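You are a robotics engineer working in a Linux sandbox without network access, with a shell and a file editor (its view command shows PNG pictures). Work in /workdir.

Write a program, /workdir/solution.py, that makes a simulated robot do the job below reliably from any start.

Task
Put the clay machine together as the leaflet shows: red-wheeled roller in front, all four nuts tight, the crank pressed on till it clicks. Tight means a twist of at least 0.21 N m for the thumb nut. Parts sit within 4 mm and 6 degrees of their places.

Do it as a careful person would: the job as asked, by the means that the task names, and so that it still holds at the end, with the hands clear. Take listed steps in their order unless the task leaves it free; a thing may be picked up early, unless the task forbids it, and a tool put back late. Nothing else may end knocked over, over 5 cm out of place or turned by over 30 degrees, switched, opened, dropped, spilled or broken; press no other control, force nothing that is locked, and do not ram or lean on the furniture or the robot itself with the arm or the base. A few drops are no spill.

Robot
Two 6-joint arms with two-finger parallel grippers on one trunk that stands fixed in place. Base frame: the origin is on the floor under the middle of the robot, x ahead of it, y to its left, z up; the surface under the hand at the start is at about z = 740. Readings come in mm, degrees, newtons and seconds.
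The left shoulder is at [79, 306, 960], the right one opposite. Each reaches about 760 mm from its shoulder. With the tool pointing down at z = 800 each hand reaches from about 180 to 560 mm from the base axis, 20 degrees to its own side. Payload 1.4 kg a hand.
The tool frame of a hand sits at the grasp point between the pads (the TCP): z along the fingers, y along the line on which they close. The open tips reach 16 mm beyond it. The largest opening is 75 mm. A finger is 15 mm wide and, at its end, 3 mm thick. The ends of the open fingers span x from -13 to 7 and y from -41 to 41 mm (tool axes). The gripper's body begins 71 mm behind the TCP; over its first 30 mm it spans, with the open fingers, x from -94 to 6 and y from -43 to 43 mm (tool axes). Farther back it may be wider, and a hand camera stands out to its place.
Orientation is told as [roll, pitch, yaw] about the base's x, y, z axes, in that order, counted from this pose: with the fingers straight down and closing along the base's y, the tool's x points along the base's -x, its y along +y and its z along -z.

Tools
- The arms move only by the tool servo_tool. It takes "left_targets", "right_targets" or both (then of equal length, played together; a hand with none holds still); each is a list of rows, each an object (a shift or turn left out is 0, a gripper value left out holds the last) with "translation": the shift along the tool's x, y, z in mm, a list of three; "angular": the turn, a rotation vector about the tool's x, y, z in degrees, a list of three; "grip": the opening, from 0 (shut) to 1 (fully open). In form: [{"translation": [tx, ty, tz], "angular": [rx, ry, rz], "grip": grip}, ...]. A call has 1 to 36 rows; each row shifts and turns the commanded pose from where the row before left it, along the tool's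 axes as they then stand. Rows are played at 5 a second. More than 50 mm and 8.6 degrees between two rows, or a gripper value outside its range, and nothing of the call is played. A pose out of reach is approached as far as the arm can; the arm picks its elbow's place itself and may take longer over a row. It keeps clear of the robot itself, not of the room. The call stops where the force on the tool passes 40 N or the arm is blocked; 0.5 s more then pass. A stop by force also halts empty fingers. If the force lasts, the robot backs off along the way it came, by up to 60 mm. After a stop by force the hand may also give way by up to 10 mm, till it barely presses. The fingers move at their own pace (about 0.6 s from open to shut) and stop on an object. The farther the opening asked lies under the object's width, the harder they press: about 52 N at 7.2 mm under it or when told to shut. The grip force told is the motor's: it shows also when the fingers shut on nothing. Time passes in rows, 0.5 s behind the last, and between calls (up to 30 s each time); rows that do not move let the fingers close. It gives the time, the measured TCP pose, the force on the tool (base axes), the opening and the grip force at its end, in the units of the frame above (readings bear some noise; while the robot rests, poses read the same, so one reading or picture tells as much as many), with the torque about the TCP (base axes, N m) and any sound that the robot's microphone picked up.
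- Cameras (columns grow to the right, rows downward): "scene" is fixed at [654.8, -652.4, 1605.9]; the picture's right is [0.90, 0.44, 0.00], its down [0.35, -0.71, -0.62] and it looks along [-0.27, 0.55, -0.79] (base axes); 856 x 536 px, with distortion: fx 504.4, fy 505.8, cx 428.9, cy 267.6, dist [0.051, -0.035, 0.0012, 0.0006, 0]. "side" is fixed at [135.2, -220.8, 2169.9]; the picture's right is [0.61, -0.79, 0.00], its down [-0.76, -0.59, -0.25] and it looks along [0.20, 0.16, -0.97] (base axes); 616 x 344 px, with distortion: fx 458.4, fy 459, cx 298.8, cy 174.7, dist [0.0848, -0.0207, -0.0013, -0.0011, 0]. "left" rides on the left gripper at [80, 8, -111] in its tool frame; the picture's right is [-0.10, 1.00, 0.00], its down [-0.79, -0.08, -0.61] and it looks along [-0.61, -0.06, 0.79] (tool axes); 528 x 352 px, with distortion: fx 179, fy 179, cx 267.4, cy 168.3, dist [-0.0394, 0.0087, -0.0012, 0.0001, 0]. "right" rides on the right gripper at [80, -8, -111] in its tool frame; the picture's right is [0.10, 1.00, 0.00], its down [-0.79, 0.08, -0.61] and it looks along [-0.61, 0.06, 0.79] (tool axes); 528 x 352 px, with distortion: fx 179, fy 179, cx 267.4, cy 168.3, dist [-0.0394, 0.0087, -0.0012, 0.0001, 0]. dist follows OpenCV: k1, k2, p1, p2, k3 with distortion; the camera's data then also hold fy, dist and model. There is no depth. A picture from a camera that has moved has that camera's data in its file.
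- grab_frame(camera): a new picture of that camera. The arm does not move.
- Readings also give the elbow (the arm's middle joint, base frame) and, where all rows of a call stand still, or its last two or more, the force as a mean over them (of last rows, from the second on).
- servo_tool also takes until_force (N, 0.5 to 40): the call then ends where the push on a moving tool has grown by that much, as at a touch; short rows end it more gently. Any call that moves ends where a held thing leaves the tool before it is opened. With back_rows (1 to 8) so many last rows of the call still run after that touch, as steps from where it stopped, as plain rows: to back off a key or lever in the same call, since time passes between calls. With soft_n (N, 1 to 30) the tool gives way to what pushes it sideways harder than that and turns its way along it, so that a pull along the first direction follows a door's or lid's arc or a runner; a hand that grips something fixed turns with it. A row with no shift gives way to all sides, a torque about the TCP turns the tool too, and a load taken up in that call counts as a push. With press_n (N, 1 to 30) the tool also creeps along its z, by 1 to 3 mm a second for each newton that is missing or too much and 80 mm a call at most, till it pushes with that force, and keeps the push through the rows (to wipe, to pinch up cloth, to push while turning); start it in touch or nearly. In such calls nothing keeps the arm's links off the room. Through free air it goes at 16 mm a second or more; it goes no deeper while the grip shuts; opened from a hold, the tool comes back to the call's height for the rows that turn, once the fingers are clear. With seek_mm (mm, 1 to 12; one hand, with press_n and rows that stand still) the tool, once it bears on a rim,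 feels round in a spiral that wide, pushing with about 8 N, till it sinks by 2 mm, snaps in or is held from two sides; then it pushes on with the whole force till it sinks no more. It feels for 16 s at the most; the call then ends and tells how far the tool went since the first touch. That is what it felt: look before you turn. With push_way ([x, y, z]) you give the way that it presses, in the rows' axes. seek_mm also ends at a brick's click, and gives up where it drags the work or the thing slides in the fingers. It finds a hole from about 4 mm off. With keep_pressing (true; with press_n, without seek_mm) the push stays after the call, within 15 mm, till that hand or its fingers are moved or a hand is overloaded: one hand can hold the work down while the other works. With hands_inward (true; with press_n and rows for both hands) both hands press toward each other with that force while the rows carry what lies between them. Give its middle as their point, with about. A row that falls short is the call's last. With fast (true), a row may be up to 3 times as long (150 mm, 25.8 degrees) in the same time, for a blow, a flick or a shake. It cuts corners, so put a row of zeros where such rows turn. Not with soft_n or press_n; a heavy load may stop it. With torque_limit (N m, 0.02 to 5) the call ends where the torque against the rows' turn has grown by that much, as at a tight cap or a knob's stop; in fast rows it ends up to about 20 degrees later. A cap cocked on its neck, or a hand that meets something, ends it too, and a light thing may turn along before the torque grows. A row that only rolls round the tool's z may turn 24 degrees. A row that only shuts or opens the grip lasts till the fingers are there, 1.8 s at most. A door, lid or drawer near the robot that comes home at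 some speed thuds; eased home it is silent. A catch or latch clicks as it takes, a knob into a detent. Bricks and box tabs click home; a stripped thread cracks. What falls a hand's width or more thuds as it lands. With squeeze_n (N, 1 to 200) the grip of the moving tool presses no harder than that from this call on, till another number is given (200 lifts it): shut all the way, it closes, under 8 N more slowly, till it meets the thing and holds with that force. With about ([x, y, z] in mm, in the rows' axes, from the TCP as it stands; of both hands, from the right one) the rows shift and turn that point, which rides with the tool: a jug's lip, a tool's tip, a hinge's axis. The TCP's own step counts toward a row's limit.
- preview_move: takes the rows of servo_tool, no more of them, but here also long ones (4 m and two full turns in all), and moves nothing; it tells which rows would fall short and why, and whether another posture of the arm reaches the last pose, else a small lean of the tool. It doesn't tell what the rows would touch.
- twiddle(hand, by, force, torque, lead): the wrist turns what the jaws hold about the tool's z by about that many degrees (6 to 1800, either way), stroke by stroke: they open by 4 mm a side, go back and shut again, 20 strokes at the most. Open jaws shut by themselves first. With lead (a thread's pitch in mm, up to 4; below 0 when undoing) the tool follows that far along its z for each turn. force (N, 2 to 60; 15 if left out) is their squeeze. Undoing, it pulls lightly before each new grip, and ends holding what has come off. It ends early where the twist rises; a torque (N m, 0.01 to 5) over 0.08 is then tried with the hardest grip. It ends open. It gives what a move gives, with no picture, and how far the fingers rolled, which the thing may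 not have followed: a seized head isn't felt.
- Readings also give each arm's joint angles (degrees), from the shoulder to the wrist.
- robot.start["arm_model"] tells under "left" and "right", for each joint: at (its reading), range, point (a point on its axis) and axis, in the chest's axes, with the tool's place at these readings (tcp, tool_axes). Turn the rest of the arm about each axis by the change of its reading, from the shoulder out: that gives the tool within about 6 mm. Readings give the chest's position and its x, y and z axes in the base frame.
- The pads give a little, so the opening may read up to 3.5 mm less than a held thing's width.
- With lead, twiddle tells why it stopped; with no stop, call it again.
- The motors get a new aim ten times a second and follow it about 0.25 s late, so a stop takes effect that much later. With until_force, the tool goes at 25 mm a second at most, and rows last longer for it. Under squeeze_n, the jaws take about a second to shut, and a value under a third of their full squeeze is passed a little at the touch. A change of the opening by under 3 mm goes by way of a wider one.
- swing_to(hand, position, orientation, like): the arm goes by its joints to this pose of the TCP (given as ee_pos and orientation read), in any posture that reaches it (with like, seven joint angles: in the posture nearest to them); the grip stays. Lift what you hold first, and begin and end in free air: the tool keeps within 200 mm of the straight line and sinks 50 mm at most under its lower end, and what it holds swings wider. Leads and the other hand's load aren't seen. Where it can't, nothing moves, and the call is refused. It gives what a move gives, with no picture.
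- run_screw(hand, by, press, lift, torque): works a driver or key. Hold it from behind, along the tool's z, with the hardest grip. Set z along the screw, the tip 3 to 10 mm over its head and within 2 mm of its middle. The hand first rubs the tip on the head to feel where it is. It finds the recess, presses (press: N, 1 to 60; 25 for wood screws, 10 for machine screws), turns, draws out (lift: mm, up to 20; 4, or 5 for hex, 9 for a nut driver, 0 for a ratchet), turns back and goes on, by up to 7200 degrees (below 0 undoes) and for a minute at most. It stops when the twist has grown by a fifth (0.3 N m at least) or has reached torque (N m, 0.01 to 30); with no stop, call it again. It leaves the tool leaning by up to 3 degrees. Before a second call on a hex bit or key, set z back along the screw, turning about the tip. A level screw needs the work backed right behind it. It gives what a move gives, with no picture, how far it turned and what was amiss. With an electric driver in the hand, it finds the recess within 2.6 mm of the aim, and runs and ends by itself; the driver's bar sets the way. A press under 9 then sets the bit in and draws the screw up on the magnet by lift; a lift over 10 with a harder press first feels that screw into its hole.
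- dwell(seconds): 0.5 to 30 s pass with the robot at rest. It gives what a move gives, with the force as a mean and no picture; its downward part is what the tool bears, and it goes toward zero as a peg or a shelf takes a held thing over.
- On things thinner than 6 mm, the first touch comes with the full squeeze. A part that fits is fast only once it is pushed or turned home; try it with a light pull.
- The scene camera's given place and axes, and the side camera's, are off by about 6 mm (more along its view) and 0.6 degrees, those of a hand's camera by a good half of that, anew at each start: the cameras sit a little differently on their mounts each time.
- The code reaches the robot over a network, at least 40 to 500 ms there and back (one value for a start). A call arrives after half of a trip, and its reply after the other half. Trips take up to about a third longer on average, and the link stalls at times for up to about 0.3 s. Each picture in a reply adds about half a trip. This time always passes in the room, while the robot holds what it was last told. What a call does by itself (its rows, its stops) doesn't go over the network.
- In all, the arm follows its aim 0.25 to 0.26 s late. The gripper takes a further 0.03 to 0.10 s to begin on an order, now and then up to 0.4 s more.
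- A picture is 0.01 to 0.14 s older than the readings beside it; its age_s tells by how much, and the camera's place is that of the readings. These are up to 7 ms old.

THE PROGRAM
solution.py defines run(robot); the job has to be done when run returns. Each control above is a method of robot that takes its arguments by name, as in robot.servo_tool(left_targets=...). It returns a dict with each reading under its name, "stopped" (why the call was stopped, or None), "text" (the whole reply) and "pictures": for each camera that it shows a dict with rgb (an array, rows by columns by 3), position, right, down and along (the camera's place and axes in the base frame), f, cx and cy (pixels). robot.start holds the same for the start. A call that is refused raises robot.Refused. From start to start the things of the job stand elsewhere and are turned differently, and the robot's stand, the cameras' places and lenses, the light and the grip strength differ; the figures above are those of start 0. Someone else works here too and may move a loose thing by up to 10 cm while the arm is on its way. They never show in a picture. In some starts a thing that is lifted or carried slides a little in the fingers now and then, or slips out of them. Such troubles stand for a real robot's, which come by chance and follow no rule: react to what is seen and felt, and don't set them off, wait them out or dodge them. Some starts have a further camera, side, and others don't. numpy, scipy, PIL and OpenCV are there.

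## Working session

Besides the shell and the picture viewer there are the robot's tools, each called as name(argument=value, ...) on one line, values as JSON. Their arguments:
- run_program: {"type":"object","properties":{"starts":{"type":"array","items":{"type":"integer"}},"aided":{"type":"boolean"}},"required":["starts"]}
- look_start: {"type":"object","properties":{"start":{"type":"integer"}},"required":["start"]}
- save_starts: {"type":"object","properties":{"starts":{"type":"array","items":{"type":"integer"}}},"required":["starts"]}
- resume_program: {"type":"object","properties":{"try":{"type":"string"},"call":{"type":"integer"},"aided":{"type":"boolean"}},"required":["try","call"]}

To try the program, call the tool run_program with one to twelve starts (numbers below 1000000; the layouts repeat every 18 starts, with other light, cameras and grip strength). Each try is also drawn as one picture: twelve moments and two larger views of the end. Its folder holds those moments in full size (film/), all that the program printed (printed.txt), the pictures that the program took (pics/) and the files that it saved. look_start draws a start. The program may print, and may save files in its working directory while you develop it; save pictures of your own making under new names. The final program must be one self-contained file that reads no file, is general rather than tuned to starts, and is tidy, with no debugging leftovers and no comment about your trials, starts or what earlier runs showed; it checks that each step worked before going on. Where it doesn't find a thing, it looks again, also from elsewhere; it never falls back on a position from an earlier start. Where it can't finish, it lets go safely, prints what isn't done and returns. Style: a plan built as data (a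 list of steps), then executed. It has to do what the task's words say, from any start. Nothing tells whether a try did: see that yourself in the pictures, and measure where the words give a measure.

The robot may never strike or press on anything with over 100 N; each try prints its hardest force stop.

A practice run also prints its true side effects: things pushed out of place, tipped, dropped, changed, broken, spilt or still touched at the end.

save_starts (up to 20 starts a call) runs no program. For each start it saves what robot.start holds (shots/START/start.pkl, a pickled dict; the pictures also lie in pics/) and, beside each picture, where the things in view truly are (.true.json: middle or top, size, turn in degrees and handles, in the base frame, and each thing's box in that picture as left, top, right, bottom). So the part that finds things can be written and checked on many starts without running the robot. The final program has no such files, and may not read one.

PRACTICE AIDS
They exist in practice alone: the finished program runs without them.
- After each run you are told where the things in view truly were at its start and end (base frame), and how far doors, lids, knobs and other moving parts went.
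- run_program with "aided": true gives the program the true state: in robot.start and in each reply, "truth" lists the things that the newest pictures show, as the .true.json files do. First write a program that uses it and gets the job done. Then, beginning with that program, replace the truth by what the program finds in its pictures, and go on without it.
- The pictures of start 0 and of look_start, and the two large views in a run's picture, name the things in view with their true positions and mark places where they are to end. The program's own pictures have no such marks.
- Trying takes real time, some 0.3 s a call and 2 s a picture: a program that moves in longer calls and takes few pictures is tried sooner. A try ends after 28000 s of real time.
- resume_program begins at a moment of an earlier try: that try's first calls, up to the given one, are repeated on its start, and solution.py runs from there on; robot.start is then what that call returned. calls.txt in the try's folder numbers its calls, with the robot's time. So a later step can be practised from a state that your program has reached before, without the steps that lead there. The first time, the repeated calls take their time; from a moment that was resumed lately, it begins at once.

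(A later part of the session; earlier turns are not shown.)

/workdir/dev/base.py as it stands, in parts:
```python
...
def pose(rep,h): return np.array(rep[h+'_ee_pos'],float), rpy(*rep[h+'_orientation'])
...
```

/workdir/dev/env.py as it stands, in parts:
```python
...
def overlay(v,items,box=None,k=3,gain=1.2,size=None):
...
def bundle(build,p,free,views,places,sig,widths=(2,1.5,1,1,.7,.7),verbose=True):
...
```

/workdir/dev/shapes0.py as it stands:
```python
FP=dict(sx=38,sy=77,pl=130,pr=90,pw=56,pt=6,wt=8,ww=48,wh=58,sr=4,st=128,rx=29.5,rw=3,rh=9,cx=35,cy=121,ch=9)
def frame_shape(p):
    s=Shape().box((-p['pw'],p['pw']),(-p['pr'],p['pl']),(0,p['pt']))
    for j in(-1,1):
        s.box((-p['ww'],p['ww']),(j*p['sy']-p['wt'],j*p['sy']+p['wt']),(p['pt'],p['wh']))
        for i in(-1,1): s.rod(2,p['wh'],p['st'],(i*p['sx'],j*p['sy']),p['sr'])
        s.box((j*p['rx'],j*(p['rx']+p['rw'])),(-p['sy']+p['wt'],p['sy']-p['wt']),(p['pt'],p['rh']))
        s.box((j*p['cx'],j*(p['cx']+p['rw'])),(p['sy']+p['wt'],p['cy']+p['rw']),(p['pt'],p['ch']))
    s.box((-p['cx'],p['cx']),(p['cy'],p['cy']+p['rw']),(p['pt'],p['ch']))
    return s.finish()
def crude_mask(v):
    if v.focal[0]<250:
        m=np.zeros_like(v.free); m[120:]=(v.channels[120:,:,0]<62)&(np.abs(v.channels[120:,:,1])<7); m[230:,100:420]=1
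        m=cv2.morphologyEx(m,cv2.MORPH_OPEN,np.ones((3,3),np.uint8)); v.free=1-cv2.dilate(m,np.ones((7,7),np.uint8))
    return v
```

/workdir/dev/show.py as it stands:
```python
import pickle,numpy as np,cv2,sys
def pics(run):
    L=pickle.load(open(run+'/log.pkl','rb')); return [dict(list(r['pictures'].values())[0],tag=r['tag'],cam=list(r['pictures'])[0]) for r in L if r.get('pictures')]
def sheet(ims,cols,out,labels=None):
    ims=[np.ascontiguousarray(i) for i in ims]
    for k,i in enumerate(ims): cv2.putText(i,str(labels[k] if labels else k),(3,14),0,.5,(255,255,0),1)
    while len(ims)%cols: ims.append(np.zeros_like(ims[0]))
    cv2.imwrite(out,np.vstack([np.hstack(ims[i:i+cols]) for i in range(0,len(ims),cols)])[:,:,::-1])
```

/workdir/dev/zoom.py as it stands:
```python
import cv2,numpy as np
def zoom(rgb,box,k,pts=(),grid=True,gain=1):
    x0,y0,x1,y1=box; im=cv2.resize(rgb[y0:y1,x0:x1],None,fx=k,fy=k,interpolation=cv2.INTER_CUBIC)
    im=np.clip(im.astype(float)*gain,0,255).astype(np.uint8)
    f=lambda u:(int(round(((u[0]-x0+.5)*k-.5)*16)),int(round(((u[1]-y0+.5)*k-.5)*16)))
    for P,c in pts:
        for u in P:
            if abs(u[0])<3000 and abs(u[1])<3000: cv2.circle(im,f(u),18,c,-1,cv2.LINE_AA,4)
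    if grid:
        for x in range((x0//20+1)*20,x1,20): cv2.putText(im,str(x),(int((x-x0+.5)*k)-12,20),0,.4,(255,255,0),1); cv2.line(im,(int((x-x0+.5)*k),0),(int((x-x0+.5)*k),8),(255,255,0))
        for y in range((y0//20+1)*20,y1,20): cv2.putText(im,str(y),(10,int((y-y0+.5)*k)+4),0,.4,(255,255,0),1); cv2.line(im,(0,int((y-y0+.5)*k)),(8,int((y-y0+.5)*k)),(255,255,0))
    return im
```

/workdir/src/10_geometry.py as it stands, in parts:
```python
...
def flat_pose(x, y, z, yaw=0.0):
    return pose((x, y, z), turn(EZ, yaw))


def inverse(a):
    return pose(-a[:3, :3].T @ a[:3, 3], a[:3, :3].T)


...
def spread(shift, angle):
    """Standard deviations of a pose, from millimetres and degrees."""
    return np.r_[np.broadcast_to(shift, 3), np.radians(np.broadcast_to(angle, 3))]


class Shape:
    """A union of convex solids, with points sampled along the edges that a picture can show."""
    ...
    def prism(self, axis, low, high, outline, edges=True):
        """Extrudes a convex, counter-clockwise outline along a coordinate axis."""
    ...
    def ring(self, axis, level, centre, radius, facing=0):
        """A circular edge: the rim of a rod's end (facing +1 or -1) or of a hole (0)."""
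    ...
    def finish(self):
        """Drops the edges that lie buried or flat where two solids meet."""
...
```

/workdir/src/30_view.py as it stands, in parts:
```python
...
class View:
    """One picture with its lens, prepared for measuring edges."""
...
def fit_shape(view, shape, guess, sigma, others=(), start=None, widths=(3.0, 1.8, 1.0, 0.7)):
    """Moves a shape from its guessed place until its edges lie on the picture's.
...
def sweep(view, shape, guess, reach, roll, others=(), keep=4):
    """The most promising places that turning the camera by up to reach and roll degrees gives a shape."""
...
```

View /workdir/v/a.png

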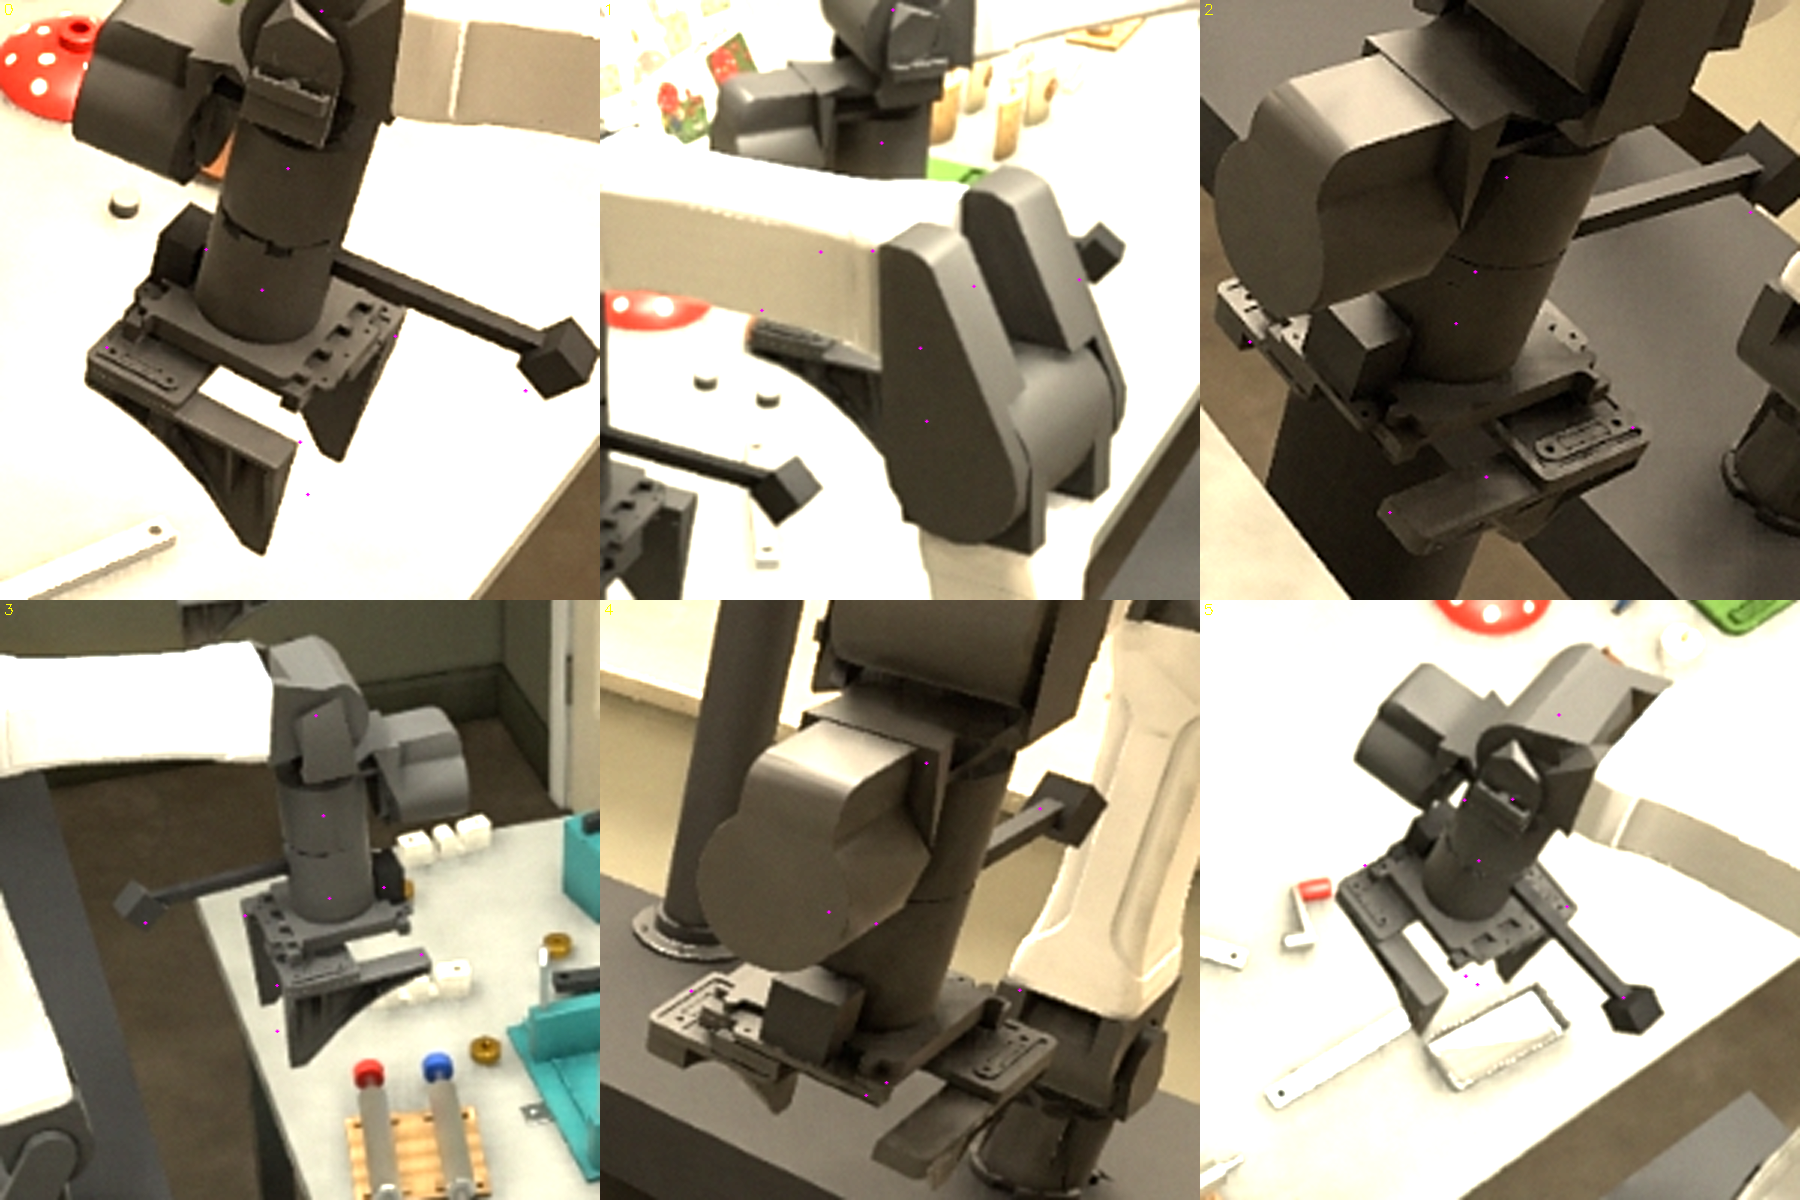

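```bash
cd /workdir; cat >> dev/shapes0.py <<'E'
def block_shape(p):
    s=Shape().box((-47,47),(-p['w'],p['w']),(0,p['floor']))
    a,b,c,h=p['slot'],p['mouth'],p['knee'],p['h']; m=p['m']
    def prof(o):
        o=[(z,x) for x,z in o]; A=sum(o[i-1][0]*o[i][1]-o[i][0]*o[i-1][1] for i in range(len(o))); s.prism(1,-p['w'],p['w'],o if A>0 else o[::-1])
    for j in(-1,1):
        prof([(j*(m+a),p['floor']),(j*47,p['floor']),(j*47,h),(j*(m+b),h),(j*(m+a),c)]); s.ring(2,h,(j*p['sx'],0),p['hole'])
    prof([(-m+a,p['floor']),(m-a,p['floor']),(m-a,c),(m-b,h),(-m+b,h),(-m+a,c)])
    return s.finish()
BP=dict(w=9,floor=10,slot=4.6,mouth=7.5,knee=21,h=28,m=14,sx=38,hole=5)
def keeper_shape(p):
    s=Shape().box((-47,47),(-p['w'],p['w']),(0,p['h']))
    for j in(-1,1): s.box((j*p['m']-p['t'],j*p['m']+p['t']),(-p['tw'],p['tw']),(p['h']-23,0)).ring(2,p['h'],(j*38,0),p['hole'])
    return s.finish()
KP=dict(w=9,h=12,m=14,t=3.5,tw=8,hole=5)
def bar_shape(p):
    s=Shape().box((-p['w'],p['w']),(-86,86),(0,p['h']))
    for j in(-1,1): s.ring(2,p['h'],(0,j*p['sy']),p['hole'])
    return s.finish()
TP=dict(w=9,h=12,sy=77,hole=5)
def nut_shape(p): return Shape().rod(2,0,p['h'],(0,0),p['r']).ring(2,p['h'],(0,0),p['hole']).finish()
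NP=dict(h=16,r=13.8,hole=4.3)
def roller_shape(p):
    s=Shape().rod(1,-p['b'],p['b'],(0,0),13).rod(1,p['b'],p['w0'],(0,0),p['r']).rod(1,p['w0'],p['w1'],(0,0),p['wr']).rod(1,-p['e'],-p['b'],(0,0),p['r'])
    if 'c0' in p: s.rod(1,-p['c1'],-p['c0'],(0,0),p['cr'])
    return s.finish()
DP=dict(b=64,r=4,w0=90,w1=104,wr=12.5,e=108,c0=87,c1=91,cr=6.5); IP=dict(b=64,r=4,w0=90,w1=104,wr=12.5,e=87)
def pan_shape(p):
    a,b,t=p['a'],p['b'],1.2
    s=Shape().box((-a+t,a-t),(-b+t,b-t),(0,t))
    for j in(-1,1): s.box((j*a,j*(a-t)),(-b+5,b-5),(0,p['h'])).box((-a+5,a-5),(j*b,j*(b-t)),(0,p['h']))
    return s.finish()
PP=dict(a=27.5,b=62.5,h=20)
def cover_shape(p):
    t=3;a,b,h=p['a'],p['b'],p['h']
    s=Shape().box((-a,a),(-b,b),(h-t,h)).box((-a,a),(b-t,b),(0,h-t)).box((-p['ka'],p['ka']),(p['ky']-p['kb'],p['ky']+p['kb']),(h,103))
    for j in(-1,1): s.box((j*a,j*(a-t)),(-b,b-t),(0,h-t))
    return s.finish()
CP=dict(a=33,b=16.5,h=88,ka=6,kb=10,ky=0)
def crank_shape(p):
    s=Shape().rod(1,-p['hl'],0,(0,0),p['hr']).rod(1,-58,-p['a1'],(0,p['arm']),p['gr'])
    s.box((0,p['arm']+p['tip']),(-p['a1'],-p['a0']),(-p['aw'],p['aw'])).ring(1,0,(0,0),p['hole'])
    return s.finish()
RP=dict(hl=28,hr=10.5,a1=29,a0=23,arm=50,gr=9.5,aw=7,tip=4,hole=4.5)
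E
cat > dev/f8.py <<'E'
exec(open('/workdir/dev/env.py').read()); exec(open('dev/shapes0.py').read())
P=pics('runs/006_start16'); ims=[]
def rol(x,y,yaw,e): return flat_pose(x,y,760,yaw)@pose((0,(e-104)/2,0))
jobs={'block':(block_shape,BP,[(i,flat_pose(508,368,740,54)) for i in(14,15,16)]+[(i,flat_pose(421,257,740,-21)) for i in(17,18,19)],'w floor slot mouth knee h m sx hole'),
'keeper':(keeper_shape,KP,[(20,flat_pose(622,191,751,70))],'w h m t tw hole'),
'bar':(bar_shape,TP,[(8,flat_pose(412,-242,740,16)),(9,flat_pose(412,-242,740,16)),(11,flat_pose(500,-272,740,-9))],'w h sy hole'),
'nut':(nut_shape,NP,[(i,flat_pose(387,187,740,0)) for i in(21,22,23)],'h hole'),
'drive':(roller_shape,DP,[(i,rol(296,-41,-13,108)) for i in(3,4)],'b r w0 w1 wr e c0 c1 cr'),
'idle':(roller_shape,IP,[(i,rol(357,-44,-13,87)) for i in(4,)],'b r w0 w1 wr e'),
'pan':(pan_shape,PP,[(i,flat_pose(295,-232,740,5)) for i in(6,7)],'a h'),
'cover':(cover_shape,CP,[(i,flat_pose(393,382,740,53-90)) for i in(24,25,26)],'b h ka kb ky'),
'crank':(crank_shape,RP,[(i,flat_pose(578,-194,750.5,-8)@pose((-25,29,0))) for i in(10,11)],'hl a1 a0 arm gr aw tip hole')}
for name in sys.argv[1:]:
    build,p,obs,free=jobs[name]; S=build(p); V=[];T=[]
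    for i,W in obs:
        v=crude_mask(View(P[i])); best=None
        for dz in(-12,0,12):
          for flip in((0,180) if name=='cover' else (0,)):
            g=inverse(v.camera)@pose((0,0,dz))@W@flat_pose(0,0,0,flip)
            for st in sweep(v,S,g,14,9,keep=2):
                f=fit_shape(v,S,g,spread(25,6),start=st,widths=(4,3,2,1,.7))
                if best is None or f.score>best.score: best=f
        V.append(v);T.append(best.place)
    print(name,end=' '); p,T=bundle(build,p,free.split(),V,T,spread(20,5)); S=build(p)
    ims+=[overlay(v,[(S,t)],size=(230,130) if name in('bar','drive','idle','pan') else (138,78),k=2.1 if name in('bar','drive','idle','pan') else 3.5,gain=1.4) for v,t in zip(V,T)]
sheet([cv2.resize(i,(483,273)) for i in ims],4,'v/a.png')
E
time python3 dev/f8.py block keeper bar nut drive idle pan cover crank
```

```text
block {'w': (9.0, 0.05), 'floor': (6.86, 0.34), 'slot': (4.67, 0.1), 'mouth': (7.36, 0.09), 'knee': (21.75, 0.89), 'h': (27.55, 0.35), 'm': (13.54, 0.07), 'sx': (37.1, 0.13), 'hole': (4.55, 0.08)} [0.59 0.52 0.58 0.63 0.62 0.57]
keeper {'w': (8.49, 0.39), 'h': (10.72, 1.0), 'm': (13.5, 0.33), 't': (2.84, 0.38), 'tw': (7.56, 1.21), 'hole': (4.17, 0.24)} [0.64]
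bar {'w': (8.83, 0.08), 'h': (12.14, 0.41), 'sy': (75.17, 0.3), 'hole': (4.8, 0.15)} [0.78 0.58 0.23]
nut {'h': (15.73, 0.71), 'hole': (4.07, 0.17)} [0.64 0.59 0.62]
drive {'b': (67.49, 0.69), 'r': (4.15, 0.16), 'w0': (90.91, 1.0), 'w1': (104.52, 1.1), 'wr': (13.07, 0.22), 'e': (112.07, 0.89), 'c0': (89.11, 0.9), 'c1': (93.64, 0.84), 'cr': (6.82, 0.35)} [0.56 0.28]
idle {'b': (65.04, 0.96), 'r': (4.32, 0.29), 'w0': (90.0, 4.47), 'w1': (101.19, 2.52), 'wr': (11.11, 4.1), 'e': (89.12, 1.69)} [0.54]
pan {'a': (27.5, 0.21), 'h': (21.36, 0.7)} [0.56 0.4 ]
cover {'b': (16.6, 0.13), 'h': (85.43, 0.72), 'ka': (5.39, 0.28), 'kb': (10.66, 0.32), 'ky': (2.16, 0.37)} [0.52 0.6  0.74]
crank {'hl': (27.78, 0.57), 'a1': (28.73, 0.4), 'a0': (23.25, 0.53), 'arm': (49.19, 1.38), 'gr': (9.7, 0.25), 'aw': (6.37, 0.72), 'tip': (5.81, 1.74), 'hole': (5.6, 0.67)} [0.36 0.16]
real	0m31.429s
user	0m30.409s
sys	0m1.192s
```

View /workdir/v/a.png

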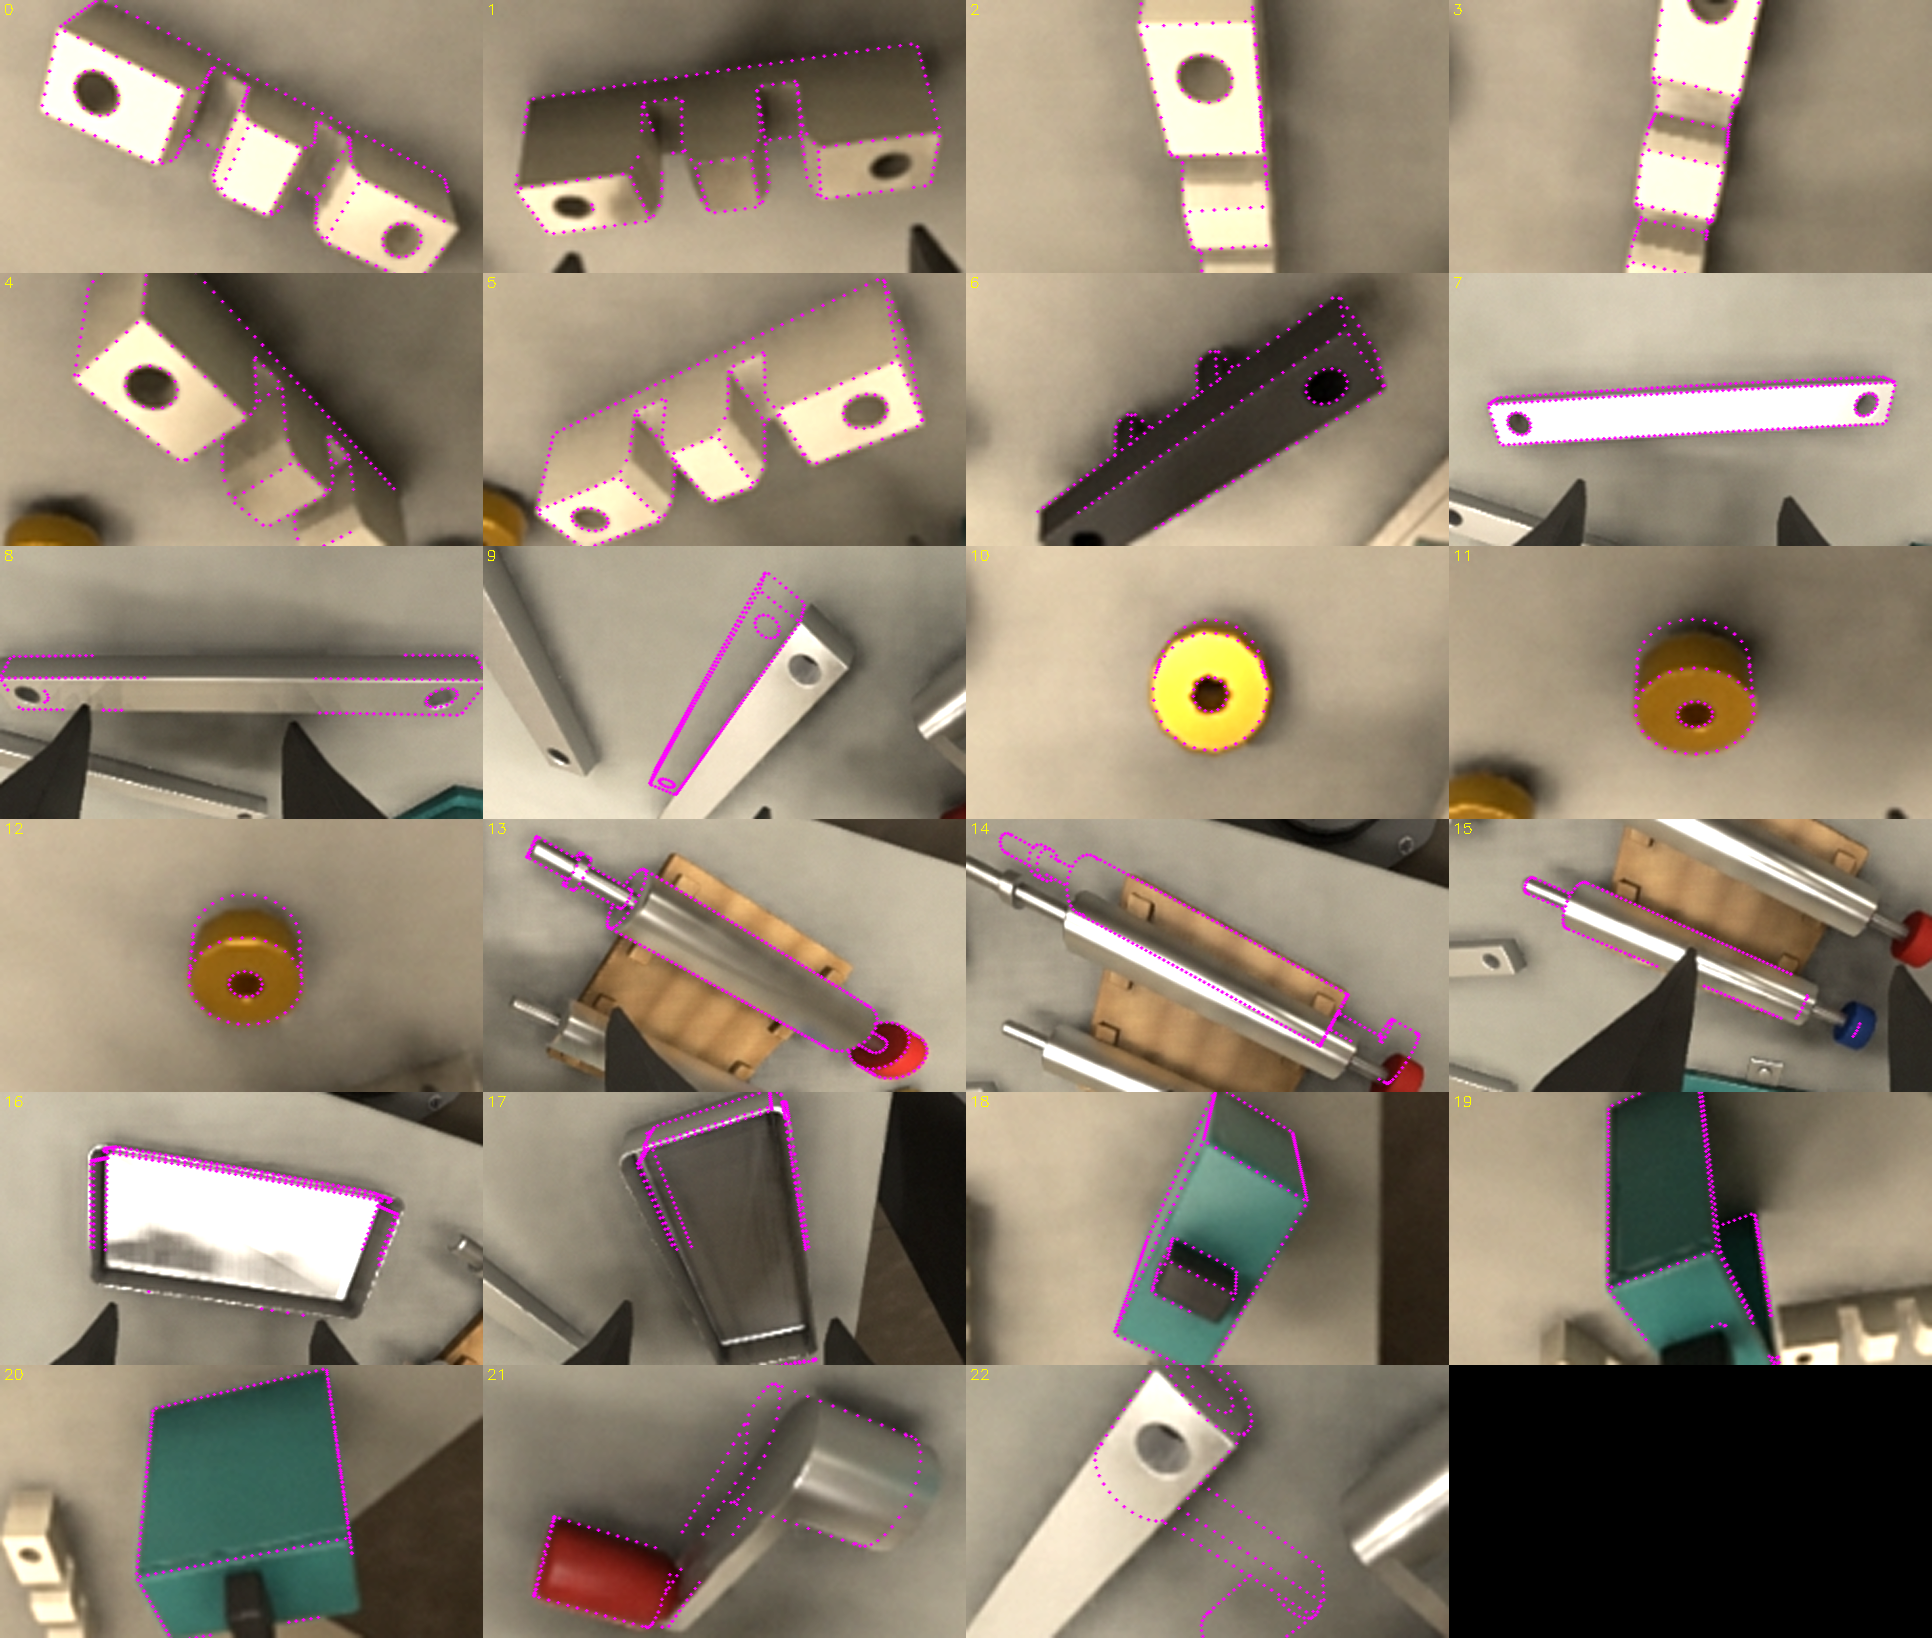

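```bash
cd /workdir && ls -la . src dev runs
```

```text
.:
total 48
drwxr-xr-x  9 agent agent 4096 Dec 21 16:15 .
drwxr-xr-x 22 root  root  4096 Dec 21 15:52 ..
drwxr-xr-x  2 agent agent 4096 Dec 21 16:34 dev
drwxr-xr-x  2 agent agent 4096 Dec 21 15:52 pics
drwxr-xr-x  9 agent agent 4096 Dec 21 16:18 runs
drwxr-xr-x 20 agent agent 4096 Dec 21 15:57 shots
-rw-r--r--  1 agent agent 6160 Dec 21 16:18 solution.py
drwxr-xr-x  2 agent agent 4096 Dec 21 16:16 src
drwxr-xr-x  3 agent agent 4096 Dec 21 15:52 start0
drwxr-xr-x  2 agent agent 4096 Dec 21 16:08 v

dev:
total 116
drwxr-xr-x 2 agent agent 4096 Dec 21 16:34 .
drwxr-xr-x 9 agent agent 4096 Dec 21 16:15 ..
-rw-r--r-- 1 agent agent  984 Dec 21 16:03 a2.py
-rw-r--r-- 1 agent agent 4629 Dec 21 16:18 base.py
-rw-r--r-- 1 agent agent  780 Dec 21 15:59 cam.py
-rw-r--r-- 1 agent agent 1071 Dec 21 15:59 e1.py
-rw-r--r-- 1 agent agent 1242 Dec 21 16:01 e2.py
-rw-r--r-- 1 agent agent  477 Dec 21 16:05 e3.py
-rw-r--r-- 1 agent agent 1902 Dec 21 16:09 e4.py
-rw-r--r-- 1 agent agent 1531 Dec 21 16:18 e5.py
-rw-r--r-- 1 agent agent 2371 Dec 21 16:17 env.py
-rw-r--r-- 1 agent agent 1282 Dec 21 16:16 f1.py
-rw-r--r-- 1 agent agent  812 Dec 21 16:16 f2.py
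-rw-r--r-- 1 agent agent 1696 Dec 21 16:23 f3.py
-rw-r--r-- 1 agent agent  814 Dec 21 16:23 f4.py
-rw-r--r-- 1 agent agent 2252 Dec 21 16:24 f5.py
-rw-r--r-- 1 agent agent 2856 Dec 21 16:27 f6.py
-rw-r--r-- 1 agent agent 1884 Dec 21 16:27 f7.py
-rw-r--r-- 1 agent agent 1977 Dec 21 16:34 f8.py
-rw-r--r-- 1 agent agent  480 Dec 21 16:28 frames.json
-rw-r--r-- 1 agent agent 2825 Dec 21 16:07 leaf.py
-rw-r--r-- 1 agent agent 1483 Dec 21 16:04 p3.py
-rw-r--r-- 1 agent agent  623 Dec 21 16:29 r1.py
-rw-r--r-- 1 agent agent  691 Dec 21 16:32 r2.py
-rw-r--r-- 1 agent agent 3405 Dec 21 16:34 shapes0.py
-rw-r--r-- 1 agent agent  562 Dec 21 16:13 show.py
-rw-r--r-- 1 agent agent  650 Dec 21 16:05 views.txt
-rw-r--r-- 1 agent agent  832 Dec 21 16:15 zoom.py

runs:
total 36
drwxr-xr-x 9 agent agent 4096 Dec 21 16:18 .
drwxr-xr-x 9 agent agent 4096 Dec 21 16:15 ..
drwxr-xr-x 3 agent agent 4096 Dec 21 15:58 002_start1
drwxr-xr-x 4 agent agent 4096 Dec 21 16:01 003_start0
drwxr-xr-x 4 agent agent 4096 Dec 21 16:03 004_start0
drwxr-xr-x 4 agent agent 4096 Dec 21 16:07 005_start16
drwxr-xr-x 4 agent agent 4096 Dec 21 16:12 006_start16
drwxr-xr-x 4 agent agent 4096 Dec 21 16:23 007_start16
drwxr-xr-x 4 agent agent 4096 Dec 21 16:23 007_start34

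src:
total 32
drwxr-xr-x 2 agent agent 4096 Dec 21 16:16 .
drwxr-xr-x 9 agent agent 4096 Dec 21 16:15 ..
-rw-r--r-- 1 agent agent   76 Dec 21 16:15 00_head.py
-rw-r--r-- 1 agent agent 6008 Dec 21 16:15 10_geometry.py
-rw-r--r-- 1 agent agent 9447 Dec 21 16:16 30_view.py
```

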